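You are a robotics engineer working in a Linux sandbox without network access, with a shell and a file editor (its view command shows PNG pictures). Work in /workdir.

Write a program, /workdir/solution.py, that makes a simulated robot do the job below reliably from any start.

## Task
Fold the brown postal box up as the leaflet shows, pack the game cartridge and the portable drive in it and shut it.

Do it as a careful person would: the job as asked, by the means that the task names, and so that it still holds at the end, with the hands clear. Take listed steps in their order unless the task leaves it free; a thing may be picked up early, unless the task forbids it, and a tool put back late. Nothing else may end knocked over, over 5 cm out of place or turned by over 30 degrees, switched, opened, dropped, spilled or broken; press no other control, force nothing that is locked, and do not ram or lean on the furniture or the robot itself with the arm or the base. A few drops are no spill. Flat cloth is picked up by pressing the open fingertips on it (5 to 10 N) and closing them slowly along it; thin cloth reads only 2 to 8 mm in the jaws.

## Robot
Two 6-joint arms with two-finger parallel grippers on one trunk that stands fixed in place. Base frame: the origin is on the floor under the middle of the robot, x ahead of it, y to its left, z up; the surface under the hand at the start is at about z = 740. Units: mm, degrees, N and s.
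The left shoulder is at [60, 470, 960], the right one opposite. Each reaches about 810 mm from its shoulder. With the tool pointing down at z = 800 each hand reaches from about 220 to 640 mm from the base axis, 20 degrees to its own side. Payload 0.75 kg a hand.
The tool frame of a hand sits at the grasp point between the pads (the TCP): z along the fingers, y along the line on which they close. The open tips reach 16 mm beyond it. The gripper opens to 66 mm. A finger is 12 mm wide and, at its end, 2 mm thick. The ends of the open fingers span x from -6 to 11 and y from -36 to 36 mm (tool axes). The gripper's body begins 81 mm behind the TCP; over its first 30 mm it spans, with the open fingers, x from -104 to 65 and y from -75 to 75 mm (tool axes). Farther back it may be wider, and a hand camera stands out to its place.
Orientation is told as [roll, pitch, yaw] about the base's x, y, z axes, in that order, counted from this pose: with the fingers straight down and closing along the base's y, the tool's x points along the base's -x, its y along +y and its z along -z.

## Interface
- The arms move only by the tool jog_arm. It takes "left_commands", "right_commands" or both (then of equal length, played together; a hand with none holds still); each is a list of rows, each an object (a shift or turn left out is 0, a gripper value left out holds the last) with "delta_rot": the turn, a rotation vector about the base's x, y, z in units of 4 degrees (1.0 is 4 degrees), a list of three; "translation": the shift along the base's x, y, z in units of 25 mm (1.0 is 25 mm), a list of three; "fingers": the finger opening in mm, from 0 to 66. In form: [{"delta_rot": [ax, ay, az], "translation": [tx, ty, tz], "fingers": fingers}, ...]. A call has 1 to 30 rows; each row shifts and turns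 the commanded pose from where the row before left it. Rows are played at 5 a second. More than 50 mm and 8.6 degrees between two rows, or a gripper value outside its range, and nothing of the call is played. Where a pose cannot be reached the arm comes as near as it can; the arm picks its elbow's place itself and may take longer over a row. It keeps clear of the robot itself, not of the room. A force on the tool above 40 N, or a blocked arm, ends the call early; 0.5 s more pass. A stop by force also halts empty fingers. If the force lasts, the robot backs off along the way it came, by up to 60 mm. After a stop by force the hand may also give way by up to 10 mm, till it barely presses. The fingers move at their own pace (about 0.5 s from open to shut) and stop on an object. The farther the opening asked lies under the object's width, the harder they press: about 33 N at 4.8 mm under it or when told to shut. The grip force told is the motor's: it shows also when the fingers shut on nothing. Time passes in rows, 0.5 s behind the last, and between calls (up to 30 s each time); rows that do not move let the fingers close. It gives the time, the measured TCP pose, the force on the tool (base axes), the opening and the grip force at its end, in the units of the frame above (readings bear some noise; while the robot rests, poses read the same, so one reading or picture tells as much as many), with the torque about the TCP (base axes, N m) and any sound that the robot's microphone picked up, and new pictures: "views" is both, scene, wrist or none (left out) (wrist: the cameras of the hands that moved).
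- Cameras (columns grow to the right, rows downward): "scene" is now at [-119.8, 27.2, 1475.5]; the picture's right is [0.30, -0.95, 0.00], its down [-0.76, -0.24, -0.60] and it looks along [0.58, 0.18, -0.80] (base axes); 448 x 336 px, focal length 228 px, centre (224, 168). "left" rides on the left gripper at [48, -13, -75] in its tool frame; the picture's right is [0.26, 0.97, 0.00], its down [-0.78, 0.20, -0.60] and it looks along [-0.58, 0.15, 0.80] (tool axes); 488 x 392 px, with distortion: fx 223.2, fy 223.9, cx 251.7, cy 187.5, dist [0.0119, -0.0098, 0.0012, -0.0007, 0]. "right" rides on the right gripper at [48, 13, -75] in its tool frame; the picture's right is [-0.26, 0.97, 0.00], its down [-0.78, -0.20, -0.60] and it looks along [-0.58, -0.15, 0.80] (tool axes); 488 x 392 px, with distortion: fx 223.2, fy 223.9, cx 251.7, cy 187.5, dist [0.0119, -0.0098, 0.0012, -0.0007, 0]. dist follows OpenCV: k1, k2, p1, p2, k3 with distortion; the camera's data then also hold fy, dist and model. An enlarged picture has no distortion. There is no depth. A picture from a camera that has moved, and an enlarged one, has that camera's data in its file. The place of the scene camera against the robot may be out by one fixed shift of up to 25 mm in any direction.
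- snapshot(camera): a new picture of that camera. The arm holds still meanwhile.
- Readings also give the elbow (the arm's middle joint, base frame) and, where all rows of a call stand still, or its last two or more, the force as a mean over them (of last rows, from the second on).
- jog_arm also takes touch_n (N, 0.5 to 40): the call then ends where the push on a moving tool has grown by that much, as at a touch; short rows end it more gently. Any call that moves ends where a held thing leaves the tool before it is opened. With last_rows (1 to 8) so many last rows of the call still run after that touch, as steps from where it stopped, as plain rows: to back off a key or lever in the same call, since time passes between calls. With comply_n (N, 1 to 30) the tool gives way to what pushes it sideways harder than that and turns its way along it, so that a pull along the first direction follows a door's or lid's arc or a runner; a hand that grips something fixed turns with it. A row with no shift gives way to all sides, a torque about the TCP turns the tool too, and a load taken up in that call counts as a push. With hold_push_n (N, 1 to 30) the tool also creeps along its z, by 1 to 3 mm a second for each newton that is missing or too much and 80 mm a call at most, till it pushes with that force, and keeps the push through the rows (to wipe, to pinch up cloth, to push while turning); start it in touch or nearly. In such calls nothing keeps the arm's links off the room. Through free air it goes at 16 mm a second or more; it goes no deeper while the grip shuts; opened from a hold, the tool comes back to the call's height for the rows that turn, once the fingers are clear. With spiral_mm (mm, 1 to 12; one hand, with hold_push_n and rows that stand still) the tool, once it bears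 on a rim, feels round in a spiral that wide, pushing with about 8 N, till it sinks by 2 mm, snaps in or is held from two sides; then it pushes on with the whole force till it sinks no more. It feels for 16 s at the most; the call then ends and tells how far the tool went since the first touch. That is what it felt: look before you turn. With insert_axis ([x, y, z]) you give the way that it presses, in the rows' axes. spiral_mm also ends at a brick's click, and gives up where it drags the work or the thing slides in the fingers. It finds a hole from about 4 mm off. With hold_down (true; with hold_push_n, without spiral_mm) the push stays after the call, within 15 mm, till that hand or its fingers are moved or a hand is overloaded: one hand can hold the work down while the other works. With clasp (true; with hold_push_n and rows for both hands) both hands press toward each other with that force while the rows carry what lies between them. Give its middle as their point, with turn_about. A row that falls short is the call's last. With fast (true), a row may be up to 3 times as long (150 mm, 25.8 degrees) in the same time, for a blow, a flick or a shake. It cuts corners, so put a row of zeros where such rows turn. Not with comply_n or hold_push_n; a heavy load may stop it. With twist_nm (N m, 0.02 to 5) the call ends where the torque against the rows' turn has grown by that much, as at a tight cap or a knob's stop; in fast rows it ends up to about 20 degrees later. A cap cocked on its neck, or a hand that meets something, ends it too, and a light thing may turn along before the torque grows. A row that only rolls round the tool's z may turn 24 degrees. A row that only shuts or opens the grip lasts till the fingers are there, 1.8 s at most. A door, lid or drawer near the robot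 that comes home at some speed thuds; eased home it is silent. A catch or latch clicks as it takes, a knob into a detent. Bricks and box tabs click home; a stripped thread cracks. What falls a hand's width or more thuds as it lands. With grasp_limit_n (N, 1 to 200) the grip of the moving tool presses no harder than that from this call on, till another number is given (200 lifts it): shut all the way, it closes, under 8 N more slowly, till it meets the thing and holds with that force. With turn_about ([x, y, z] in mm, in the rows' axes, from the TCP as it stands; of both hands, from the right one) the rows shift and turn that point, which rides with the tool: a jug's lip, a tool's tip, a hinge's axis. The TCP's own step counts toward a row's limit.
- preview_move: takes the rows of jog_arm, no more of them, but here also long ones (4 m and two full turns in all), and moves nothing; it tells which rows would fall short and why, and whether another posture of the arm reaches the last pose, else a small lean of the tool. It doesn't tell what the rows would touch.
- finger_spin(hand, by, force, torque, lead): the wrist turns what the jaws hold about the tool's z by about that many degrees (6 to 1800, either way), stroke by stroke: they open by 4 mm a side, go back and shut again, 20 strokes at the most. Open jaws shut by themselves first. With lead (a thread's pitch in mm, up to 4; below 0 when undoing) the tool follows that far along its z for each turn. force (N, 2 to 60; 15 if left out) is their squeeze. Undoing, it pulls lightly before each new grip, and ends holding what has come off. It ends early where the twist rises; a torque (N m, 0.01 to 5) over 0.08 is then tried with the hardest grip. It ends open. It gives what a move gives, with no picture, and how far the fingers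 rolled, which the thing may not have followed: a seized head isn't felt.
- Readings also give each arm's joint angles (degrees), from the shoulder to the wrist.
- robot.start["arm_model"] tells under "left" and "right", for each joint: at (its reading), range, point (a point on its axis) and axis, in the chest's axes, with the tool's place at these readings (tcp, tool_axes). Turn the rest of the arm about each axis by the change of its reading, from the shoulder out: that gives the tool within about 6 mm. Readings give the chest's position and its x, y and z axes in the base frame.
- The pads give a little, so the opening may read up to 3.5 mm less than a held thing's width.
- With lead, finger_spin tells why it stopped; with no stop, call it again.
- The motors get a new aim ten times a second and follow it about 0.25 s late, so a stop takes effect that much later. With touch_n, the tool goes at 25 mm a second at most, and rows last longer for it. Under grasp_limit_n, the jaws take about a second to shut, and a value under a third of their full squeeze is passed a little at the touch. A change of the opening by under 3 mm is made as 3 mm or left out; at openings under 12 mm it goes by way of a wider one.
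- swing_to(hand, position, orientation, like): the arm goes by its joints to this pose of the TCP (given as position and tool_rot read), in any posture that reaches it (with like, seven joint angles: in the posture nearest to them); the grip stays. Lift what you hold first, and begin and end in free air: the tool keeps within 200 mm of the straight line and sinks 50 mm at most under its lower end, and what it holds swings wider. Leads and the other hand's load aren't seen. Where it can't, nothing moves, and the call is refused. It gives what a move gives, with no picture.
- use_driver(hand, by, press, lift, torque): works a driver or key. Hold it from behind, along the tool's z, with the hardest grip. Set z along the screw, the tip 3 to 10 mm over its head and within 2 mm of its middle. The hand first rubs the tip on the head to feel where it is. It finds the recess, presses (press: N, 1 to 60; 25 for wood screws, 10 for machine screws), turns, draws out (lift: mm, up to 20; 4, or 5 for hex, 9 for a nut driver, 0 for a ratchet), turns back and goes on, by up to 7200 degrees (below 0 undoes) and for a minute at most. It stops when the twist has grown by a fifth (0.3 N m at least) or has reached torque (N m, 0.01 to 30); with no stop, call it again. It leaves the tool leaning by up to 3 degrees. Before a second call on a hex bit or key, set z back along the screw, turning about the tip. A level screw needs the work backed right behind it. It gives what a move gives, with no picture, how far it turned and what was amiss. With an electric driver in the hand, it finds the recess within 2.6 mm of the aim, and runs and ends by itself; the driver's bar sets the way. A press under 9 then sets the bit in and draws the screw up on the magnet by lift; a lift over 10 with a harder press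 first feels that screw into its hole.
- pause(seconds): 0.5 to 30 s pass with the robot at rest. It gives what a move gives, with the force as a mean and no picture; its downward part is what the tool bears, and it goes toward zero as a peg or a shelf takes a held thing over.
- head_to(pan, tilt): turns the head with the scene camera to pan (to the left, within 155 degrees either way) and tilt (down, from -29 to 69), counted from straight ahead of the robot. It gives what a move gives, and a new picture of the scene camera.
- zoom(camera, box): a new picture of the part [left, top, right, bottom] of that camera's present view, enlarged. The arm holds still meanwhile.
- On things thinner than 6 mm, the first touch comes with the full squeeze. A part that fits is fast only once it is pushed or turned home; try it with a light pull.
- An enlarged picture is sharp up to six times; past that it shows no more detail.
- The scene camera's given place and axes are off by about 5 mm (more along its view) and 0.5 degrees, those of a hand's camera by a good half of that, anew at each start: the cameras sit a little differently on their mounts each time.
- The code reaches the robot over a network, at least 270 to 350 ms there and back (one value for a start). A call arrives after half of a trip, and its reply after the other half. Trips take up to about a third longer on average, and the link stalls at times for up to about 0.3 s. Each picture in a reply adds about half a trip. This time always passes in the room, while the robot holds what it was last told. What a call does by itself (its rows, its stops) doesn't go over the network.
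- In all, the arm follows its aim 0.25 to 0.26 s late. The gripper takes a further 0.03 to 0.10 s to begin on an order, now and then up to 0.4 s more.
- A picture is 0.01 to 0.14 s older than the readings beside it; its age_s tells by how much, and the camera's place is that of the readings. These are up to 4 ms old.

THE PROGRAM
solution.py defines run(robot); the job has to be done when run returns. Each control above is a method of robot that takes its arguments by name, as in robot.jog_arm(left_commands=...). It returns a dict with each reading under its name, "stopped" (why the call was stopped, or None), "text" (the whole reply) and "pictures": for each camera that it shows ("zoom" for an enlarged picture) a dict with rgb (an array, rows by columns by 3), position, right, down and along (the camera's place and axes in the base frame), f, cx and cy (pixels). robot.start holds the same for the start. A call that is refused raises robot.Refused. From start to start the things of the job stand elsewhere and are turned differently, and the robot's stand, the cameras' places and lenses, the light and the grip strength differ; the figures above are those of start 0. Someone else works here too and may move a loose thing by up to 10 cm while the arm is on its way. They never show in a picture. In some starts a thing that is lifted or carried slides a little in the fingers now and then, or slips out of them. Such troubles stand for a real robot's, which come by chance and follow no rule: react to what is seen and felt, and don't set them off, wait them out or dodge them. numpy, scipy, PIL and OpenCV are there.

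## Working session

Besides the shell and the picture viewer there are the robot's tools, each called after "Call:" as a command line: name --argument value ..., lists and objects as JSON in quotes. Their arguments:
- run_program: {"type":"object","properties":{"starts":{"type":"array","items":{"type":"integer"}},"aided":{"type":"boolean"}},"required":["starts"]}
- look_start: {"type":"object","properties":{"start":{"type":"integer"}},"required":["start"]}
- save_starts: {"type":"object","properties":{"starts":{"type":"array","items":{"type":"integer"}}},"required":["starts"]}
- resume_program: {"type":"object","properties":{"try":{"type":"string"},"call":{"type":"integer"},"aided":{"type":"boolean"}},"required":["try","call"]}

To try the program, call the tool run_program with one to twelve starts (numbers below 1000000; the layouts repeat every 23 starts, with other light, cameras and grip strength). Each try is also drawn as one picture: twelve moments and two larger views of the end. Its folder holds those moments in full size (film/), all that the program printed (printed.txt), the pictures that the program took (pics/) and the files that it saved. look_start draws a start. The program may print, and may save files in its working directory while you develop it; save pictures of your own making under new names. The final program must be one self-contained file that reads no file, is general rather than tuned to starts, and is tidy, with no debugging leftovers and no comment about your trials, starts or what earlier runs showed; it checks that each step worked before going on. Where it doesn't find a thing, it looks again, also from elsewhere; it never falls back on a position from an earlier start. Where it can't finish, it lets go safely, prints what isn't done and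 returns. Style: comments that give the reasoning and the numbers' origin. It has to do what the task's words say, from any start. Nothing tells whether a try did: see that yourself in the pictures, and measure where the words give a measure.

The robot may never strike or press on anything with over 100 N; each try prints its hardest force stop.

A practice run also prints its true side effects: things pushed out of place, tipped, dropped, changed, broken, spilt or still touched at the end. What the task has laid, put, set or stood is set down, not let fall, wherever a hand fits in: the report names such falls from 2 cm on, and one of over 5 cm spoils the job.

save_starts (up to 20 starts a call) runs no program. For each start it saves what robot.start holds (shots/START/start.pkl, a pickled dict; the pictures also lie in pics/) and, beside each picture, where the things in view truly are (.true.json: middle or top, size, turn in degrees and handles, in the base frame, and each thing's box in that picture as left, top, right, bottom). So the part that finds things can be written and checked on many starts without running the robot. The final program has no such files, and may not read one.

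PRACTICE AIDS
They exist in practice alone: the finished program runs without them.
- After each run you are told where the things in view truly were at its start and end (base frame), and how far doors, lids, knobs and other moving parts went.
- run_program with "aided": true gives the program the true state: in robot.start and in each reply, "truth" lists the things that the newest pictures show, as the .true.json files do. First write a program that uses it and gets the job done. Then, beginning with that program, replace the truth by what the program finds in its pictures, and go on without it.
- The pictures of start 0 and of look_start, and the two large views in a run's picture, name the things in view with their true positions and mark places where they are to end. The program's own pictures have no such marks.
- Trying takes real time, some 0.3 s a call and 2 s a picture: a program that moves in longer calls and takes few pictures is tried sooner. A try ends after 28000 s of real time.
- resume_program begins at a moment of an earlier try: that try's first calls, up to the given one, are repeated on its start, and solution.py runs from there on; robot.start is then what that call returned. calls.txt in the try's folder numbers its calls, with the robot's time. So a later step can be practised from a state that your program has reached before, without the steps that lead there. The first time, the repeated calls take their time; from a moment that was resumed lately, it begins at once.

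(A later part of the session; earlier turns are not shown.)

```bash
cd /workdir; cat src/e_job.py
```

```text
# ------------------------------------------------------------------ the job
PARK, RIGHT_PARK = Pose(np.array([380, 470, 1060.0]), DOWN), np.array([350, -300, 1050])
MIDDLE = (0, 50, 0)  # of the blank, in the box's frame
# Places for the box at which the arm has room for each step, found by searching its joint ranges.
FOR_FIRST_SIDE, FOR_SECOND_SIDE, FOR_EARS = Box(362, 322, -76), Box(354, 370, -108), Box(420, 315, -29)
FOR_ROLL, OFF_THE_WALL, FOR_WINGS = Box(410, 338, 0), Box(400, 320, -40), Box(360, 340, -100)
FOR_FLAP, FOR_LID, FOR_ITEMS = Box(400, 265, -10), Box(410, 255, -6), np.array([390, 110])
EARS = ('front ear-', 'back ear-', 'back ear+', 'front ear+')
GOOD_FIT = 0.6  # true fits agree with over 0.6 of the outline, false ones with about half at most
CARRY_HEIGHT = TABLE + 70  # of the fingertips: 2 cm over the walls
EAR_WAYS = [(19, 39, 5, 105, 7), (19, 39, 5, 70, 8)]


class Job:
    def __init__(self, robot):
        self.arm, self.box, self.head = Arm(robot), None, None
        self.held, self.packed, self.confirmed = None, [], False

    # ---- looking
    def scene(self):
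        """An enlarged view of the work area from the head, with the hand out of the way."""
        self.arm.travel(PARK, None)
        area = np.array([(x, y, TABLE) for x in (190, 700) for y in (-140, 660)])
        corners = View(self.head).project(area).clip(0, np.shape(self.head['rgb'])[1::-1]).astype(int)
        reply = self.arm.call('zoom', camera='scene', box=np.r_[corners.min(0), corners.max(0)].tolist())
        view = View(reply['pictures']['zoom'])
        view.hide_stand()
        return view

    def glance(self, shift, turn, angles, about=None, count=120, enough=GOOD_FIT):
        """Fit the box to a new hand-camera picture, and keep the fit if the picture bears it out."""
        arm = self.arm
        arm.local *= 0.6  # what earlier looks found holds less and less as the posture changes
        view = arm.view()
        if self.held:
            view.hide(np.mgrid[-55:56:110, -29:30:58, 0:17:16].reshape(3, -1).T @ arm.pose.R.T + arm.pose.p, 3)
        box, change, _ = locate(view, self.box, shift, turn, angles, about, count)
        # Right after a search the box is known to be there, so a poor close view of it will do.
        good = agreement(view, box) > enough or self.confirmed and norm(box.p - self.box.p) < 5
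        self.confirmed = False
        if good:
            self.box = box
            arm.local += change
        return good

    def look(self, expected, shift=2, turn=0.7, angles=(), about=None):
        """Find the box, given what is expected and how far it may have slid, turned and folded."""
        self.box = expected
        if not self.glance(shift, turn, dict(angles), about):
            self.search(dict(angles))

    def headroom(self):
        """A height at which the hand passes well over the box, even with the lid up."""
        return max(930, *(self.box.at('flap', (0, y, 0))[2] + 65 for y in (LID_Y, FLAP_Y)))

    def search(self, angles):
        """Look for the box from higher up, then from the head, allowing for more and more."""
        for attempt in range(3):
            loose = {name: max(5 * (1 + attempt), angles.get(name, 0) * (1 + attempt)) for name in angles}
            if attempt:
                view, fits = self.scene(), []
                for turn in (0, 50, -50, 100, -100):
                    box = locate(view, self.box.turned(MIDDLE, UP * turn), 45, 18, loose, MIDDLE, 300)[0]
                    fits.append((Shadow(view).score(box, box.p, np.zeros((1, 3 + len(NAMES))))[0], box))
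                self.box = max(fits, key=lambda fit: fit[0])[1].folded(dict(zip(NAMES, self.box.q)))
            height = self.headroom() + 20 * attempt
            self.arm.travel(overlook(self.box.at('base', MIDDLE), height), None, height - 30)
            if self.glance(35, 12, loose, MIDDLE, 400):
                self.confirmed = True
                return
        raise Failed('the box is not as expected')

    def approach(self, pose_of, opening, angles=(), height=850):
        """Go to a pose that depends on the box, and make sure that the box is still there."""
        self.arm.travel(pose_of(self.box), opening, height)
        self.look(self.box, angles=angles)
        if (apart(self.arm.pose, pose_of(self.box)) > [22, 25]).any():
            raise Moved('the box is elsewhere')

    # ---- trying again
    def back_off(self):
        """Let go and lift the hand."""
        arm = self.arm
        for rise, opening in ((4, min(arm.opening + 20, 66)), (max(870 - arm.pose.p[2], 20), None)):
            with contextlib.suppress(Halted):
                arm.line(shifted(arm.pose, UP * rise), 12, opening, FULL_GRIP)
        arm.anchor_command()

    def achieve(self, what, done, action, tries, creases=(), must=True):
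        """Repeat an action until the pictures show it done; `creases` are those that it moves."""
        attempt = moves = 0
        while not done():
            if attempt == tries or moves == 4:
                if must:
                    raise Failed('could not ' + what)
                return
            try:
                action(attempt)
            except Moved:
                moves += 1
                continue
            except Halted as trouble:
                print(f'Could not {what}: {str(trouble)[:120]}')
                self.back_off()
                self.search({name: 20 for name in creases})
            attempt += 1

    def pinch(self, pose, thickness, limit=FULL_GRIP):
        self.arm.follow([pose] * 4, 0, True, limit)
        if not thickness / 4 < self.arm.opening < thickness + 4:
            raise Halted(f'the fingers closed to {self.arm.opening} mm')

    def flex(self, out, seconds, back):
        """Bend a crease, hold it while the card takes a set, and come back even after a stop."""
        try:
            self.arm.follow(out)
        except Halted as trouble:
            print('Bending ended early:', str(trouble)[:120])
            back = back[np.argmin([apart(self.arm.pose, pose).sum() for pose in back]):]
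        self.arm.pause(seconds)
        self.arm.follow(back)

    def feel_height(self, point, expected):
        """Correct the hand's height by a fingertip that presses lightly on something known."""
        self.arm.local[2] -= 0.8 * np.clip(point[2] - expected, -4, 5)

    # ---- getting ready
    def get_ready(self):
        arm = self.arm
        way = RIGHT_PARK - arm.robot.start['right_position']
        count = int(norm(way) / 35) + 1
        arm.call('jog_arm', right_commands=[{'translation': (way / count / 25).tolist()}] * count)
        for pan, tilt in ((22, 53), (10, 50), (35, 50), (22, 60)):
            self.head = arm.call('head_to', pan=pan, tilt=tilt)['pictures']['scene']
            view = self.scene()
            blank = find_blank(view)
            if blank and self.calibrate(locate(view, blank, 2, 1, {}, MIDDLE)[0]):
                return
        raise Failed('no flat box is to be seen')

    def calibrate(self, box):
        """The hand lies some degrees off its readings: find the joints' offsets from views of the blank."""
        arm, sightings = self.arm, []
        arm.offset, arm.shift = np.zeros(6), np.zeros(3)
        near = np.r_[0.7 * (box.p[:2] - [403, 299]), 0]
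        for p, angles in (((400, 300, 900), (0, 0, 0)), ((360, 330, 860), (0, 0, -90)),
                          ((330, 300, 820), (0, 25, 80)), ((480, 300, 820), (20, -15, 80))):
            arm.swing(Pose(near + p, Rotation.from_euler('xyz', angles, degrees=True).as_matrix() @ DOWN), 66)
            view = arm.view()
            if not sightings:
                # The head tells the blank's turn better than the hand yet can, so the view is moved to suit.
                found = locate(copy.copy(view), box, 30, 5, {}, MIDDLE, 300)[0]
                turn = UP * wrap(box.yaw - found.yaw)
                view.correct(np.r_[box.p + rotv(turn) @ (view.anchor - found.p) - view.anchor, turn])
            spread = np.r_[np.zeros(3 + len(NAMES)), np.repeat((4, 2) if sightings else (12, 4), 3)]
            doubt = refine(view, box, box.p, spread, 0 * spread, (30, 20, 14, 9, 6, 4, 3))[2]
            if agreement(view, box) > GOOD_FIT:
                seen = Pose(view.anchor, view.R @ arm.mount[1].T)
                sightings.append((arm.q, seen, np.hypot(doubt[-6:], np.repeat([0.4, 0.15], 3))))
                arm.fit_offsets(sightings)
            elif not sightings:
                break
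        if len(sightings) < 3 or abs(arm.offset[0]) > 4:  # the blank was moved meanwhile
            return False
        # A level shift and a turn at the waist cannot be told from an error in the box's place.
        turn = rotv(-UP * arm.offset[0])
        box.p, box.R = SHOULDER + turn @ (box.p - arm.shift * [1, 1, 0] - SHOULDER), turn @ box.R
        arm.offset[0], arm.shift[:2], self.box = 0, 0, box
        return True

    # ---- moving things on the table
    def slide(self, way, force):
        """Press the fingertips on something at the first pose and take it along to the last."""
        arm = self.arm
        foot = lambda pose: pose.p + pose.R @ TIP
        pressed = lambda pose, share, pull=0: pushing(pose, force * share * (pull - UP), foot(pose))
        arm.line(shifted(way[0], UP * 5), 8)
        arm.follow([pressed(way[0], share) for share in (0, 0.5, 1, 1)])
        self.feel_height(arm.tip(), foot(way[0])[2])
        pulls = [0.4 * (b.p - a.p) / max(norm(b.p - a.p), 4) for a, b in zip(way, way[1:])]  # card's friction
        arm.follow([pressed(way[0], 1)] + [pressed(pose, 1, pull) for pose, pull in zip(way[1:], pulls)]
                   + [pressed(way[-1], 1)] + [shifted(way[-1], UP * z) for z in (2, 8, 20, 45, 70)])

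    def slide_blank(self, goal):
        """Slide the flat blank by an ear: only that small panel then rubs on the table, so it turns, too."""
        def way(box, option):
            point, turn = option
            boxes = [box.toward(goal, share) for share in np.linspace(0, 1, 2 * box.steps_to(goal))]
            return [press_pose(b.at('base', point), b.yaw + turn) for b in boxes]

        option = self.arm.easiest([((x, y, 1), turn) for x in (-110, 110) for y in (-89, 88) for turn in (0, 180)],
                                  lambda option: way(self.box, option)[::4])
        self.approach(lambda box: shifted(way(box, option)[0], UP * 50), 44)
        self.slide(way(self.box, option), 8)
        self.look(self.box.toward(goal, 1), 12, 12, about=option[0])

    def drag(self, goal):
        """Take the box to a place by a raised side."""
        def near():
            return norm(self.box.p - goal.p) < 22 and abs(wrap(self.box.yaw - goal.yaw)) < 9

        def worth(name, flip, share):
            way = [side_pose(self.box.toward(goal, t), name, flip, 27) for t in np.linspace(0, share, 7)]
            return min(self.arm.ease(way), 10) + 5 * share

        def pull(_):
            name, flip, share = max(((name, flip, share) for name in ('side-', 'side+') if self.box[name] > 65
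                                     for flip in (1, -1) for share in (1, 0.6, 0.3)), key=lambda o: worth(*o))
            self.approach(lambda box: side_pose(box, name, flip, 75), 36, {name: 2})
            box, end = self.box, self.box.toward(goal, share)
            for z in (52, 27):
                self.arm.line(side_pose(box, name, flip, z), 9)
            self.pinch(side_pose(box, name, flip, 27), 3, 25)
            way = [box.toward(goal, t) for t in np.linspace(0, share, box.steps_to(end))]
            self.arm.follow([side_pose(b, name, flip, 31) for b in way] + [side_pose(end, name, flip, z) for z in (29, 27)])
            self.arm.follow([side_pose(end, name, flip, z) for z in (27, 27, 27, 40, 58, 75)], 36, True, FULL_GRIP)
            self.look(end, 5, 1.5, {name: 2})

        self.achieve('move the box', near, pull, 4, must=False)

    # ---- panels that lie on the table: sides, wings and flap
    def stance(self, name, u, last_lean, fussy):
        """The way to hold the hand across a crease, and its margin; `fussy` is the cost of tilting it."""
        def margin(crease):
            leans = zip(np.linspace(-3.5, last_lean, 4), (66, 60, 55, 45))
            return self.arm.ease([crease.pose(u, FLOOR, *lean) for lean in leans] + [crease.pose(u, 60, 0, 66)])

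        options = [Crease(self.box, name, flip, tilt) for flip in (1, -1) for tilt in (0, -12, 12, -22, 22)]
        return max(((crease, margin(crease)) for crease in options),
                   key=lambda option: min(option[1], 12) - abs(option[0].tilt) * fussy - 50 * (option[1] < 0))

    def prise_score(self, name):
        """How well the arm is placed to prise a panel up: an upright hand that does not point outward."""
        crease, ease = self.stance(name, -6, 45, 0.6)
        facing = np.degrees(np.arccos(crease.out @ unit((crease.origin - SHOULDER) * [1, 1, 0])))
        return min(ease, 12) - 0.6 * abs(crease.tilt) - max(60 - facing, 0) - 0.1 * max(facing - 146, 0)

    def touch_down(self, crease, u, lean, opening, share):
        """Set the inner finger on the card inside a crease. Gives the u where it stands."""
        arm = self.arm
        arm.line(crease.pose(u, 9, lean, opening), 6)
        arm.follow([crease.pose(u, z, lean, opening, press, 0, share)
                    for z, press in ((5, 0), (FLOOR, 0), (FLOOR, 3), (FLOOR, 6), (FLOOR, 6))])
        self.feel_height(arm.tip(crease.flip * (2 * share - 1)), TABLE + 2.8 - 2.6 * share)
        return crease.local(arm.tip(-crease.flip))[0]

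    def let_go(self, crease, u, lean, gap, height):
        """Open with the inner finger still down, so that the panel springs back gently, then rise.
        The fingers act sooner than the arm, so the arm eases its push first and keeps a row ahead:
        otherwise the opening drives the leaning fingertip into the card."""
        gaps = np.linspace(gap, 66, int((66 - gap) / 7) + 3)
        self.arm.follow([crease.pose(u, FLOOR, lean, gap, 3) for gap in (*gaps, 66)], [None, None, *gaps[1:]], limit=10)
        self.arm.follow([crease.pose(u, 4 + height * t, lean * (1 - t * t), 66) for t in np.linspace(0.1, 1, 10)],
                        66, limit=FULL_GRIP)

    def check_fold(self, crease, u, expected, shift, turn, angles):
        """Look at a fold. If the box is not there, it may cling to the inner fingertip, which an
        upright touch on the table undoes."""
        self.box = expected
        if not self.glance(shift, turn, angles):
            above = self.arm.pose
            self.touch_down(crease, u, 0, 66, 0)
            self.arm.line(above, 10)
            self.look(expected, shift + 5, turn + 2, angles)

    def prise(self, name, attempt):
        """Start a fold: one finger holds the card down inside the crease, the other takes the panel's
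        free edge by friction, and the hand rolls over the first. The squeeze is kept to about a
< truncated lines 270-527 >
...tride(9, 10, press) for press in (4, 8, 10, 10, 10, 10, 10, 10)], 0, limit=squeeze)
                if arm.clicks > 1:
                    break
        # The inner finger leaves sideways first, so that it cannot lift the inner wall out again.
        z = crease.local(arm.tip())[1]
        way = [(-16, z, 20), (-24, z + 3, 30), (-34, z + 8, 44), (-44, z + 14, 60), (-47, z + 24, 66),
               (-47, z + 40, 66), (-44, 75, 66), (-40, 90, 66)]
        arm.follow([crease.pose(u, z, 0, gap) for u, z, gap in way], [gap for _, _, gap in way], True, FULL_GRIP)
        self.look(self.box.folded({'front': 90, 'top': 82, 'inner': 97, 'side-': 89, 'side+': 89}), 3, 1,
                  {'front': 4, 'top': 4, 'inner': 4, 'side-': 3, 'side+': 3})

    def press_top(self):
        """Press the top of the double wall level, which drives the tabs fully home."""
        def pose(box, flip, z, press=0):
            crease = Crease(box, 'front')
            point = crease.at(-4.5, z)
            return pushing(tips_at(point, tool_axes(-UP, crease.along * flip)), -UP * press, point)

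        arm = self.arm
        flip = arm.easiest((1, -1), lambda flip: [pose(self.box, flip, z) for z in (90, 45)])
        self.approach(lambda box: pose(box, flip, 85), 60, {'front': 2})
        arm.line(pose(self.box, flip, 60), 9)
        arm.follow([pose(self.box, flip, z) for z in (56, 53)] + [pose(self.box, flip, 52, 10)] * 4)
        arm.follow([pose(self.box, flip, 52, 20)] * 4)
        arm.follow([pose(self.box, flip, 52, press) for press in (15, 5)]
                   + [pose(self.box, flip, z) for z in (55, 62, 75, 90)])
        self.look(self.box.folded(top=87, inner=92), 2, 0.7, {'front': 3, 'top': 3, 'inner': 3})

    def lock_front(self):
        def rolled():
            return self.box['front'] > 78 and self.box['top'] + self.box['inner'] > 155

        def lock(attempt):
            if attempt:
                flip = self.arm.easiest((1, -1), lambda flip: [Crease(self.box, 'front', flip).pose(-18, 16, 0, 30)])
                self.approach(lambda box: Crease(box, 'front', flip).pose(-18.3, 75, 0, 30), 30)
                self.arm.line(Crease(self.box, 'front', flip).pose(-18.3, 16, 0, 30), 9)
                self.seat_tabs(Crease(self.box, 'front', flip), 1)
            self.press_top()
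            pressed.append(self.arm.clicks)

        self.arm.clicks, pressed, creases = 0, [0], ['front', 'top', 'inner']
        self.achieve('roll the front wall over', rolled, self.roll, 3, creases)
        self.achieve('lock the tabs', lambda: pressed[-1] > 1, lock, 3, creases, must=False)
        if not (self.arm.clicks and rolled()):
            raise Failed('the tabs did not click home')

    # ---- back wall, contents and lid
    def tip_back(self, _):
        """Crease the back wall by holding the front wall and tipping the box onto its back."""
        def pose(flip, angle):
            return front_pose(self.box.turned((0, FRONT_Y, 0), [-angle, 0, 0], min(angle / 5, 1.5)), flip, 18)

        self.drag(FOR_LID)
        arm, over = self.arm, 94
        flip = arm.easiest((1, -1), lambda flip: [pose(flip, angle) for angle in np.linspace(0, over, 8)])
        self.approach(lambda box: front_pose(box, flip, 90), 40)
        for z in (58, 18):
            arm.line(front_pose(self.box, flip, z), 9)
        self.pinch(pose(flip, 0), 10)
        self.flex([pose(flip, angle) for angle in np.linspace(0, over, 25)[1:]], 7,
                  [pose(flip, angle) for angle in np.r_[np.linspace(over, 4, 20)[1:], 2, 0]])
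        arm.follow([front_pose(self.box, flip, z) for z in (18, 18, 18, 30, 50, 70, 90)], 40, True, FULL_GRIP)
        self.look(self.box.folded({'back': 42, 'back ear-': 90, 'back ear+': 90}), 4, 1, {'back': 8, 'lid': 3})

    def raise_back(self):
        self.achieve('raise the back wall', lambda: self.box['back'] > 30, self.tip_back, 3, ['back', 'lid'])

    def spot(self, item):
        """Where an item lies, as seen from the head or else by the hand camera from several places."""
        place = find_item(self.scene(), item, np.array([420, 150]), 330, 2)
        for point in (self.box.p[:2], (330, 80), (520, 100), (420, -30), (570, 280), (280, 330)):
            if place is None:
                self.arm.travel(overlook(np.array(point), 930), 66, 900)
                place = find_item(self.arm.view(), item, np.array(point), 200, 1.5)
        if place is None:
            raise Failed(f'the {item.name} is not to be seen')
        return place

    def item_grip(self, place):
        """The margin of the better grip on an item, and the hand's turn against the item for it."""
        return max((self.arm.ease([item_pose(place, turn, z) for z in (CARRY_HEIGHT, TABLE + 5)]), turn)
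                   for turn in (0, 180))

    def slide_item(self, place):
        """Slide an item that lies too far off, or too near the stand, to where it can be gripped."""
        way = [np.r_[place[:2], TABLE + ITEM_HEIGHT]]
        while len(way) < 4 or self.item_grip(np.r_[way[-1][:2], place[2]])[0] < 12 and len(way) < 25:
            way.append(way[-1] + np.r_[8 * unit(FOR_ITEMS - place[:2]), 0])
        options = [(heading, tilt) for tilt in (0, 15, -15, 35, -35) for heading in range(0, 360, 30)]
        eases = [self.arm.ease([press_pose(point, *option) for point in (way[0] + UP * 40, way[0], way[-1])])
                 for option in options]
        best = np.argmax([min(ease, 10) - abs(tilt) / 10 for ease, (_, tilt) in zip(eases, options)])
        self.arm.travel(press_pose(way[0] + UP * 40, *options[best]), 26, 880)
        self.slide([press_pose(point, *options[best]) for point in way], 7)
        return np.r_[way[-1][:2], place[2]]

    def set_down(self, place, turn, z):
        """Lower the held item until it lies on what is under it, then let go and rise."""
        arm = self.arm
        for height, step in ((CARRY_HEIGHT - 10, 8), (z + 12, 8), (z, 4)):
            try:
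                arm.line(item_pose(place, turn, height), step)
            except Halted:
                if height > z:
                    raise
        arm.follow([item_pose(place, turn, z + rise) for rise in (0, 0, 0, 8, 25, 45, CARRY_HEIGHT - z)],
                   self.held.width + 6, True, FULL_GRIP)
        self.held = None

    def carry(self, item, place, turn):
        """Take an item to the free half of the box. Gives where it should now lie."""
        arm = self.arm
        holds = lambda: abs(arm.opening - item.width) < 4
        for z in (TABLE + 28, TABLE + 5):
            arm.line(item_pose(place, turn, z), 10)
        arm.follow([item_pose(place, turn, TABLE + 5)] * 5, 0, True, FULL_GRIP)
        low = arm.tip()[2]
        if holds():
            arm.line(item_pose(place, turn, CARRY_HEIGHT), 15)
        if not holds():
            raise Halted(f'the {item.name} is not in the fingers')
        # Side by side and along y, the two items leave 7 mm for each finger.
        side = np.sign(-(self.packed[0] - self.box.p[:2]) @ self.box.R[:2, 0]) if self.packed else -1
        target = lambda: np.r_[self.box.at('base', (33 * side, 3, 0))[:2], self.box.yaw + 90]
        self.held = item
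        try:
            for _ in range(3):
                over = item_pose(target(), self.item_grip(target())[1], CARRY_HEIGHT + 5)
                arm.swing(over)
                self.look(self.box, 3, 1)
                if norm(arm.tip()[:2] - target()[:2]) < 15:
                    break
            if not holds():
                raise Halted(f'the {item.name} slipped out')
            # It may have slid along the fingers on the way.
            seen = find_item(arm.view(), item, arm.tip(), 40, 1, arm.tip()[2] - low + TABLE + ITEM_HEIGHT)
            along = self.box.R[:2, 1]
            slid = 0 if seen is None else (seen[:2] - arm.tip()[:2]) @ along
            self.set_down(target() - np.r_[along * slid, 0], self.item_grip(target())[1], low + 2.5)
        except (Halted, Failed):
            if holds():
                arm.line(shifted(arm.pose, UP * max(CARRY_HEIGHT - arm.tip()[2], 0)), 12)
                arm.swing(item_pose(place, turn, CARRY_HEIGHT))
                self.set_down(place, turn, low)
            self.held = None
            raise
        return target()

    def lies_inside(self, item, place):
        corners = np.array([(x * item.length, y * item.width, 0) for x in (-0.5, 0.5) for y in (-0.5, 0.5)])
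        x, y, _ = ((corners @ rotv(UP * place[2]).T + np.r_[place[:2] - self.box.p[:2], 0]) @ self.box.R).T
        alone = all(norm(place[:2] - other) > 48 for other in self.packed)
        return abs(x).max() < SIDE_X + 2 and y.min() > 4 - FRONT_Y and y.max() < FRONT_Y and alone

    def pack_item(self, item, place):
        arm = self.arm
        for _ in range(12):
            ease, turn = self.item_grip(place)
            try:
                arm.travel(item_pose(place, turn, CARRY_HEIGHT) if ease > 0 else overlook(place, 880), 66)
                was, place = place, find_item(arm.view(), item, place, 130, 1)
                if place is None:
                    place = self.spot(item)
                    if ease < 3 and norm(place[:2] - was[:2]) < 20:  # the head's view is fine enough to slide it
                        place = self.slide_item(place)
                    continue
                if self.lies_inside(item, place):
                    self.packed.append(place[:2])
                    return
                ease, turn = self.item_grip(place)
                if ease < 3:
                    place = self.slide_item(place)
                elif (apart(arm.pose, item_pose(place, turn, CARRY_HEIGHT)) < [30, 15]).all():
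                    place = self.carry(item, place, turn)
            except Halted as trouble:
                print(f'Could not pack the {item.name}: {str(trouble)[:120]}')
                self.back_off()
                self.search({})
                place = self.spot(item)
        raise Failed(f'could not pack the {item.name}')

    def pack(self):
        places = {item: self.spot(item) for item in (CARTRIDGE, DRIVE)}
        for item in sorted(places, key=lambda item: -self.item_grip(places[item])[0]):
            self.pack_item(item, places[item])

    def close_lid(self, _):
        """The flap has to be folded past square while it goes in behind the front wall. So the fingers
        lift the lid from behind, close over the ridge between lid and flap, and carry both forward.
        The ridge creeps out of the fingers unless the flap is folded beyond about 105 degrees."""
        arm, reach, over, wide = self.arm, 29, 130, 46
        upright = lambda box: max(87, box['back'] + box['lid'] + 3)

        def lifting(box, flip):
            totals = np.linspace(box['back'] + box['lid'], upright(box), 18)
            leans = np.minimum(np.interp(totals, [42, 60, 87], [15, 35, 53]), 140 - totals)
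            return [lid_pose(lid_at(box, total, flap), flip, reach - 1, lean, wide, by_flap=True)
                    for total, flap, lean in zip(totals, np.linspace(box['flap'], 80, 18), leans)]

        def behind(box, flip, off, rise):
            outward = -box.frame('flap')[0][:, 2]
            return shifted(lifting(box, flip)[0][0], outward * off + box.R[:, 1] * 4 + UP * rise)

        def holding(box, flip, totals):
            return [lid_pose(lid_at(box, total, over), flip, reach) for total in totals]

        def play(way, rows):
            # The gripper makes no step under 3 mm truly, so the openings keep to such steps.
            gaps = [wide + 3.3 * round((gap - 1 - wide) / 3.3) for _, gap in way]
            for k in range(0, len(way), rows):
                arm.follow([pose for pose, _ in way[k:k + rows]], gaps[k:k + rows])

        if norm(self.box.p - FOR_LID.p) > 45 and self.box['lid'] < 10:
            self.drag(FOR_LID)
        flip = arm.easiest((1, -1), lambda flip: [pose for pose, _ in lifting(self.box, flip)[::6]
                                                  + holding(self.box, flip, (138, 165))])
        self.approach(lambda box: behind(box, flip, 16, 35), wide - 4, {'back': 2, 'lid': 2, 'flap': 3}, self.headroom())
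        box = self.box
        arm.line(behind(box, flip, 7, 0), 10)
        play(lifting(box, flip), 6)
        totals = upright(box) + np.linspace(0, 16, 13)[1:]
        play([lid_pose(lid_at(box, total, flap), flip, reach)
              for total, flap in zip(totals, np.linspace(80, over, 13)[1:])], 4)
        play(holding(box, flip, np.linspace(totals[-1], 152, 21)[1:]), 10)
        gripped = arm.squeeze > 0.8  # the flap pushes the fingers apart with 2 to 4 N
        if gripped:
            play(holding(box, flip, np.linspace(152, 165, 9)[1:]), 8)
            # The flap's edge is now inside. The front finger lets it spring against the wall and
            # passes 10 mm over that; then the other one presses the lid home.
            way = [(165, -44, 28), (165, -38, 29), (165, -31, 31), (165, -25, 33), (165, -20, 37), (165.5, -15, 42),
                   (166, -12, 47), (167, -10, 53), (169, -8, 53), (172, -5, 53), (175, -3, 53), (178, -1, 53)]
            play([lid_pose(lid_at(box, total, 90), flip, reach, lean, gap, np.interp(total, [165, 170, 180], [0, 3, 4]))
                  for total, lean, gap in way + [(180, 0, 53)] * 4], 4)
            arm.pause(10)
        # An open lid follows the fingers up, so they go right over it before the hand looks.
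        here = arm.pose
        arm.follow([shifted(here, UP * z) for z in (2, 5, 12, 25)], 53)
        arm.line(shifted(here, box.R[:, 1] * 40 + UP * (985 - here.p[2])), 18)
        arm.swing(overlook(box.at('base', MIDDLE), 985))
        self.box = lid_at(box, 180, 90)
        if not (gripped and self.glance(35, 12, {'back': 3, 'lid': 6}, MIDDLE, 400, 0.85)):
            self.box = box.folded(back=48, lid=48 if gripped else 32, flap=45 if gripped else 70)
            self.search({'back': 8, 'lid': 10, 'flap': 18})

    def shut(self):
        self.achieve('shut the lid', lambda: self.box['back'] + self.box['lid'] > 170, self.close_lid, 3,
                     ['back', 'lid', 'flap'])


def run(robot):
    job = Job(robot)
    steps = [('find the box', job.get_ready), ('fold up the sides', job.fold_sides),
             ('turn in the ears', job.fold_ears), ('raise the front wall', job.raise_front),
             ('roll it over and lock its tabs', job.lock_front), ('fold the wings and the flap', job.fold_wings_and_flap),
             ('raise the back wall', job.raise_back), ('pack the cartridge and the drive', job.pack),
             ('shut the lid', job.shut)]
    for k, (what, step) in enumerate(steps):
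        try:
            step()
            print('Done:', what)
        except (Failed, Halted) as trouble:
            print(f'Stopped: {trouble}. Not done:', '; '.join(name for name, _ in steps[k:]))
            job.back_off()
            break
    with contextlib.suppress(Halted):
        job.arm.travel(PARK, 66, 930)
```

```bash
cd /workdir; cat /tmp/ed.py; cat tv2.py | head -60; ls runs/084_start24 | head -200 | tr '\n' ' '; grep -n "def locate" -A75 src/b_vision.py
```

```text
def sub(f,a,b):
    s=open(f).read(); assert s.count(a)==1,(f,a,s.count(a)); open(f,'w').write(s.replace(a,b))
def cut(f,a,b,new):
    s=open(f).read(); assert s.count(a)==1,(a,s.count(a)); i=s.index(a); j=s.index(b,i) if b else len(s); open(f,'w').write(s[:i]+new+s[j:])
A,B,C,D,E=['src/'+n+'.py' for n in('a_model','b_vision','c_arm','d_poses','e_job')]
import sys,glob,pickle,os,time
exec(''.join(open(f).read()+'\n' for f in sorted(glob.glob('src/*.py'))))
np.set_printoptions(suppress=True,precision=1,linewidth=200); cv2.setNumThreads(1)
def mkview(st):
    v=View(dict(rgb=st['rgb'],position=st['p'],right=st['R'][:,0],down=st['R'][:,1],along=st['R'][:,2],f=st['f'][0],fy=st['f'][1],cx=st['c'][0],cy=st['c'][1],dist=st['dist'])); v.hidden=st['hidden']; v.anchor=st['anchor']; return v
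def mkbox(d):
    b=Box(0,0,0); b.__dict__.update(d); return b
def tile(ims,cols,out):
    h=max(i.shape[0] for i in ims); w=max(i.shape[1] for i in ims); M=np.zeros((h*-(-len(ims)//cols),w*cols,3),np.uint8)
    for k,i in enumerate(ims): M[k//cols*h:k//cols*h+i.shape[0],k%cols*w:k%cols*w+i.shape[1]]=i
    cv2.imwrite(out,M[...,::-1])
calls.txt ck_fold_ears.pkl ck_fold_sides.pkl ck_get_ready.pkl film film.png log.txt pics printed.txt s006_get_ready.pkl s008_calibrate.pkl s019_approach.pkl s024_slide_blank.pkl s026_approach.pkl s030_slide_blank.pkl s035_approach.pkl s045_check_fold.pkl s055_check_fold.pkl s066_check_fold.pkl s070_check_fold.pkl s075_search.pkl s079_approach.pkl s090_search.pkl s094_approach.pkl s105_search.pkl s109_approach.pkl s120_search.pkl s124_approach.pkl s135_search.pkl s139_approach.pkl s148_check_fold.pkl s153_approach.pkl s158_search.pkl s162_approach.pkl s173_search.pkl s177_approach.pkl s188_search.pkl s192_approach.pkl s203_search.pkl s207_approach.pkl s218_search.pkl s222_approach.pkl s231_check_fold.pkl s236_approach.pkl s241_search.pkl s245_approach.pkl s256_search.pkl s260_approach.pkl s271_search.pkl s275_approach.pkl s286_search.pkl s290_approach.pkl s301_search.pkl s305_approach.pkl s315_check_fold.pkl s324_check_fold.pkl s335_check_fold.pkl s340_approach.pkl s345_search.pkl s349_approach.pkl s360_search.pkl s364_approach.pkl s375_search.pkl s379_approach.pkl s390_search.pkl s394_approach.pkl s405_search.pkl s409_approach.pkl s420_search.pkl s424_approach.pkl s435_search.pkl s439_approach.pkl s450_search.pkl s454_approach.pkl s465_search.pkl s469_approach.pkl s480_search.pkl s484_approach.pkl s495_search.pkl s499_approach.pkl s510_search.pkl s514_approach.pkl s525_search.pkl s529_approach.pkl s540_search.pkl s544_approach.pkl s555_search.pkl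 s559_approach.pkl s570_search.pkl s574_approach.pkl s585_search.pkl s589_approach.pkl s600_search.pkl s604_approach.pkl s615_search.pkl s619_approach.pkl s630_search.pkl s634_approach.pkl s645_search.pkl s649_approach.pkl s660_search.pkl s664_approach.pkl s675_search.pkl s679_approach.pkl s690_search.pkl s694_approach.pkl s705_search.pkl s709_approach.pkl s720_search.pkl s724_approach.pkl s735_search.pkl s739_approach.pkl s750_search.pkl s754_approach.pkl s765_search.pkl s769_approach.pkl s780_search.pkl s784_approach.pkl s795_search.pkl s799_approach.pkl s810_search.pkl s814_approach.pkl s825_search.pkl s829_approach.pkl s840_search.pkl s844_approach.pkl s855_search.pkl s859_approach.pkl s870_search.pkl solution.py v006_get_ready.jpg v008_calibrate.jpg v019_approach.jpg v024_slide_blank.jpg v026_approach.jpg v030_slide_blank.jpg v035_approach.jpg v045_check_fold.jpg v055_check_fold.jpg v066_check_fold.jpg v070_check_fold.jpg v075_search.jpg v079_approach.jpg v090_search.jpg v094_approach.jpg v105_search.jpg v109_approach.jpg v120_search.jpg v124_approach.jpg v135_search.jpg v139_approach.jpg v148_check_fold.jpg v153_approach.jpg v158_search.jpg v162_approach.jpg v173_search.jpg v177_approach.jpg v188_search.jpg v192_approach.jpg v203_search.jpg v207_approach.jpg v218_search.jpg v222_approach.jpg v231_check_fold.jpg v236_approach.jpg v241_search.jpg v245_approach.jpg v256_search.jpg v260_approach.jpg v271_search.jpg v275_approach.jpg v286_search.jpg v290_approach.jpg v301_search.jpg v305_approach.jpg v315_check_fold.jpg v324_check_fold.jpg v335_check_fold.jpg v340_approach.jpg v345_search.jpg v349_approach.jpg v360_search.jpg v364_approach.jpg v375_search.jpg v379_approach.jpg v390_search.jpg v394_approach.jpg v405_search.jpg v409_approach.jpg v420_search.jpg v424_approach.jpg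 v435_search.jpg v439_approach.jpg v450_search.jpg v454_approach.jpg v465_search.jpg v469_approach.jpg v480_search.jpg v484_approach.jpg v495_search.jpg 279:def locate(view, box, shift, turn, angles, about=None, count=120):
280-    """Fit the box to a view, given how far it may have slid, turned about a point and folded.
281-    Gives the box, the camera's correction (made in the view) and the doubt left in the box's place."""
282-    about = view.anchor if about is None else box.at('base', about)
283-    spread = np.r_[shift, shift, turn, [angles.get(name, 0) for name in NAMES]]
284-    # Raised panels creep a little while others are worked on.
285-    loose = np.r_[spread[:3], np.maximum(spread[3:], 1.0 * (abs(box.q) > 25)), CAMERA_SPREAD]
286-    shadow, random, fits = Shadow(view), np.random.default_rng(0), []
287-
288-    def fit(x, radii):
289-        trial = copy.copy(view)
290-        trial.correct(x[-6:])
291-        new, x, doubt = refine(trial, box, about, loose, x, radii)
292-        score = Edges(trial, new, 3).score() / 2 + shadow.score(box, about, x[None, :-6])[0] / 2
293-        fits.append((score - strain(x / loose.clip(1e-3)), new, x, doubt))
294-        return max(fits, key=lambda found: found[0])
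295-
296-    _, new, x, doubt = fit(np.zeros(len(loose)), (9, 6, 4, 3))
297-    if shift > 2:
298-        # Part of an outline may fit in more ways than one, so several starts compete.
299-        for _ in range(3):
300-            start = np.r_[shadow.search(box, about, spread, count, random), np.zeros(6)]
301-            fit(start, (9, 6, 4, 3))
302-            start[:-6] += 0.3 * spread * random.normal(size=len(spread))
303-            _, new, x, doubt = fit(start, (22, 14, 9, 6, 4, 3))
304-    for name in [name for name in angles if angles[name] >= 5]:
305-        # A panel that stands over other card casts no outline: try its angles one by one.
306-        k, start = 3 + INDEX[name], x.copy()
307-        changes = np.arange(-3 * spread[k], 3 * spread[k] + 1, 3)
308-        seen = copy.copy(view)
309-        seen.correct(x[-6:])
310-        scores = [Edges(seen, new.folded({name: box[name] + change}), 3).score() for change in changes]
311-        start[k] = changes[np.argmax(scores)]
312-        _, new, x, doubt = fit(start, (6, 4, 3))
313-    view.correct(x[-6:])
314-    return new, x[-6:], max(doubt[:2])
315-
316-
317-def find_blank(view):
318-    """The flat blank, by trying its outline at every place and turn on the table; None if it fits nowhere."""
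319-    step = 4
320-    card, _, places = view.from_above(cardness(view), (400, 280), 560, step, TABLE + 2 * HALF_T)
321-    across = np.arange(-288, 289, step)
322-    cells = np.dstack(np.meshgrid(across, across))
323-    best = (0.55, None)
324-    for yaw in range(-180, 180, 4):
325-        shape = (look_up(LABELS, cells @ rotv([0, 0, yaw])[:2, :2]) >= 0).astype(np.float32)
326-        _, cover, _, (column, row) = cv2.minMaxLoc(cv2.matchTemplate(card, shape / shape.sum(), cv2.TM_CCORR))
327-        if cover > best[0]:
328-            best = (cover, Box(*places[row + len(across) // 2, column + len(across) // 2, :2], yaw))
329-    return best[1]
330-
331-
332-# The things to pack lie flat and are 16 mm thick. Each is known by a blue oblong on its top: the
333-# drive's whole case, and the picture on the cartridge's label, which lies off its middle and has a
334-# pale strip beside it.
335-ITEM_HEIGHT = 16
336-Item = collections.namedtuple('Item', 'name length width blue aside')
337-CARTRIDGE = Item('game cartridge', 86, 54, (67, 27), 7.5)
338-DRIVE = Item('portable drive', 80, 50, (81, 51), 0)
339-
340-
341-def find_item(view, item, near, reach, step, top=TABLE + ITEM_HEIGHT):
342-    """The place (x, y, yaw of the long side) of an item within `reach` of a point, or None."""
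343-    def disc(size):
344-        return cv2.getStructuringElement(cv2.MORPH_ELLIPSE, (int(size / step) | 1,) * 2)
345-
346-    def patches(mask):
347-        """Closing bridges the lettering; opening removes leads."""
348-        mask = cv2.morphologyEx(mask.astype(np.uint8), cv2.MORPH_CLOSE, disc(12))
349-        return cv2.morphologyEx(mask, cv2.MORPH_OPEN, disc(7))
350-
351-    view.hidden[view.hidden == STAND_MARK] = 0  # that mask is generous, and the stand is not blue
352-    blueness = (-view.tint).clip(0.2, 0.85) * (view.grey > 12)
353-    blue, _, places = view.from_above(blueness.astype(np.float32), near, reach + 50, step, top)
354-    # Where the two lie close together, the drive's deeper blue (0.9 against 0.55) tells them apart.
```

```bash
cd /workdir; sed -n 266,400p src/e_job.py
```

```text
    def prise(self, name, attempt):
        """Start a fold: one finger holds the card down inside the crease, the other takes the panel's
        free edge by friction, and the hand rolls over the first. The squeeze is kept to about a
        third of the full one, since more makes the edge slip."""
        arm, u, last = self.arm, -6, 45
        press, squeeze = ((19, 13), (18, 11), (20, 15), (17, 12))[attempt % 4]
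        flat = self.box[name] < 4
        crease, ease = self.stance(name, u, last, 1 if flat else 0.25)
        if flat and crease.tilt:  # a tilted finger barely catches the edge: rather roll less far
            other, other_ease = self.stance(name, u, 30, 1)
            if abs(other.tilt) < abs(crease.tilt):
                crease, ease, last = other, other_ease, 30
        if ease < 0:
            raise Halted('out of reach')
        level = -np.degrees(3.4 / (crease.length - u))  # the outer finger stands on the table
        high, gap = 30 + crease.edge[1], crease.length - u + 6
        self.approach(lambda box: crease.of(box).pose(u, high, level, gap), gap)
        crease = crease.of(self.box)
        arm.line(crease.pose(u, 17, level, gap), 5)
        self.touch_down(crease, u, level, gap, 0.5)
        arm.follow([crease.pose(u, FLOOR, level, gap, force, 0, 0.5) for force in (press / 2, press - 2)])
        u = crease.local(arm.tip(-crease.flip))[0]
        arm.follow([crease.pose(u, FLOOR, level, crease.edge[0] - u, press - 2, 1, 0.5)] * 4, 0, limit=6.5)
        u, gap = min(crease.local(arm.tip(-crease.flip))[0], -3), arm.opening
        leans = np.r_[level, level + (30 - level) * np.linspace(0, 1, 7) ** 1.3, np.arange(37.5, last + 1, 7.5)]
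        shares = np.r_[0.5, 0.25, 0 * leans[2:]]
        press -= 0.15 * arm.friction_force(crease.pose(u, FLOOR, 14, gap), crease.pose(u, FLOOR, 15, gap))[2]
        arm.follow([crease.pose(u, FLOOR, lean, gap - max(lean, 0) / 10, press, 1.5, share)
                    for lean, share in zip(leans, shares)], 0, limit=squeeze)
        held = arm.squeeze > 3 and arm.opening > crease.length - 14
        if held:
            arm.pause(3)
        self.let_go(crease, u, last, arm.opening if held else gap - last / 10, high + 10)
        rest = max(0.64 * last - 8 if held else 2, self.box[name])  # as the card was seen to spring back
        self.check_fold(crease, u, self.box.folded({name: rest}), 12, 6, {name: 3})

    def fold_over(self, name):
        """Fold a started panel on: the outer finger gets under it, the hand rolls by 45 degrees and,
        once the panel is steep enough to slide on the finger, closing lays it over to about 150."""
        arm = self.arm
        stand = lambda crease: max(crease.edge[0] + 3 - 66, -crease.room)
        crease, ease = self.stance(name, stand(Crease(self.box, name)), 45, 0.25)
        if ease < 0:
            raise Halted('out of reach')
        hover = lambda crease: crease.pose(stand(crease), crease.edge[1] + 12, 0, 66)
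        if (apart(arm.pose, hover(crease)) > [45, 8]).any():
            self.approach(lambda box: hover(crease.of(box)), 66, {name: 2})
            crease = crease.of(self.box)
        arm.line(hover(crease), 8, 66)
        u = self.touch_down(crease, stand(crease), 0, 66, 0)
        # The panel's slant between the fingers, and the opening that keeps the outer one against it.
        leans = np.linspace(0, 45, 11)
        slants = np.degrees(np.arcsin(np.minimum((crease.edge[1] - 2 - u * sind(leans)) / crease.length, 1)))
        slants = np.minimum(slants, max(slants[0], 58))
        gaps = np.minimum(crease.length * cosd(slants) + HALF_T * sind(slants) - u * cosd(leans)
                          - 0.0875 * crease.edge[1] - 2 * leans / 45, 64)
        arm.follow([crease.pose(u, FLOOR, 0, gaps[0], 12)] * 3, gaps[0] - 5, limit=5)
        arm.follow([crease.pose(u, FLOOR, lean, gap, 12, 1) for lean, gap in zip(leans[1:], gaps[1:])], gaps[1:] - 3)
        laid = slants[-1] > 49 and name != 'flap'  # the flap stays half folded, for the lid's grip
        gaps = np.linspace(min(arm.opening, gaps[-1] + 2), 8, 8)
        for part, squeeze in ((gaps[1:3], 7), (gaps[3:], 12)):
            if laid:
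                arm.follow([crease.pose(u, FLOOR, 45, max(gap, 10), 12, 1) for gap in part], part, limit=squeeze)
                laid = arm.opening < part[-1] + 9
        arm.pause(8 if laid else 1)
        self.let_go(crease, u, 45, max(arm.opening, 10), 55)
        # The ears of a side that is laid over meet the base and are bent outward.
        ears = [ear for ear in EARS if laid and PANELS[ear][0] == name]
        self.check_fold(crease, u, self.box.folded({name: 87 if laid else 47, **dict.fromkeys(ears, -12)}), 9, 2,
                        {name: 7, **dict.fromkeys(ears, 9)})

    def raise_panel(self, name, rest, place):
        def act(attempt):
            if attempt and self.prise_score(name) < -3 and self.box[name] < 15:
                place()
            if self.box[name] < 15:
                self.prise(name, attempt)
            else:
                self.fold_over(name)

        self.achieve('fold the ' + name[:4], lambda: self.box[name] > rest, act, 9, [name])

    def fold_sides(self):
        def best():
            return max(('side-', 'side+'), key=self.prise_score)

        def place():
            self.achieve('slide the blank', lambda: self.prise_score(best()) > 3,
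                         lambda _: self.slide_blank(FOR_FIRST_SIDE), 3, must=False)

        place()
        first = best()
        second = 'side+' if first == 'side-' else 'side-'
        self.raise_panel(first, 78, place)
        goal = FOR_SECOND_SIDE if second == 'side+' else FOR_FIRST_SIDE
        if self.prise_score(second) < 9:
            self.drag(goal)
        self.raise_panel(second, 78, lambda: self.drag(goal))

    def fold_wings_and_flap(self):
        self.drag(OFF_THE_WALL)
        self.drag(FOR_WINGS)
        for name in ('wing-', 'wing+'):
            self.raise_panel(name, 80, lambda: self.drag(FOR_WINGS))
        self.drag(FOR_FLAP)
        self.raise_panel('flap', 40, lambda: self.drag(FOR_FLAP))

    # ---- ears and front wall
    def fold_ear(self, name, attempt):
        """Turn an ear in by its upper edge. The hand pitches the box onto the table and presses it
        down meanwhile, or the light box would turn with the ear."""
        if attempt:
            self.drag(FOR_EARS)
        arm, (sx, sy) = self.arm, ear_signs(name)
        over = 158 if sy > 0 else 150
        deep, radius, pitch, begin, press = EAR_WAYS[attempt % len(EAR_WAYS)]
        astride = lambda box, angle, flip, depth: ear_pose(box, name, angle, flip, depth, radius)
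        flip = arm.easiest((1, -1), lambda flip: [astride(self.box, angle, flip, deep)
                                                  for angle in np.linspace(self.box[name], over, 6)])
        self.approach(lambda box: astride(box, box[name], flip, -40), 30, {name: 7})
        box, start = self.box, self.box[name]
        for depth in (-8, deep):
            arm.line(astride(box, start, flip, depth), 8)
        self.pinch(astride(box, start, flip, deep), 3)
        pitched = box.turned((0, sy * EAR_Y, 0), [pitch * sy, 0, 0], -1)

        def pressed(box, angle):
            pose = astride(box, angle, flip, deep)
            return pushing(pose, -UP * np.interp(angle, [begin, begin + 30], [0, press]), pose.p)

        self.flex([pressed(pitched, angle) for angle in np.r_[start, np.linspace(start, over, 25)]], 7,
                  [pressed(pitched if angle > 110 else box, angle) for angle in np.linspace(over, 92, 10)[1:]])
        arm.follow([astride(box, 92, flip, depth) for depth in (deep, deep, deep, 8, -5, -18, -32, -45)], 24, True, FULL_GRIP)
        self.look(box.folded({name: 85}), 3, 20, {name: 22, PANELS[name][0]: 3}, (sx * SIDE_X, sy * EAR_Y, 0))
```

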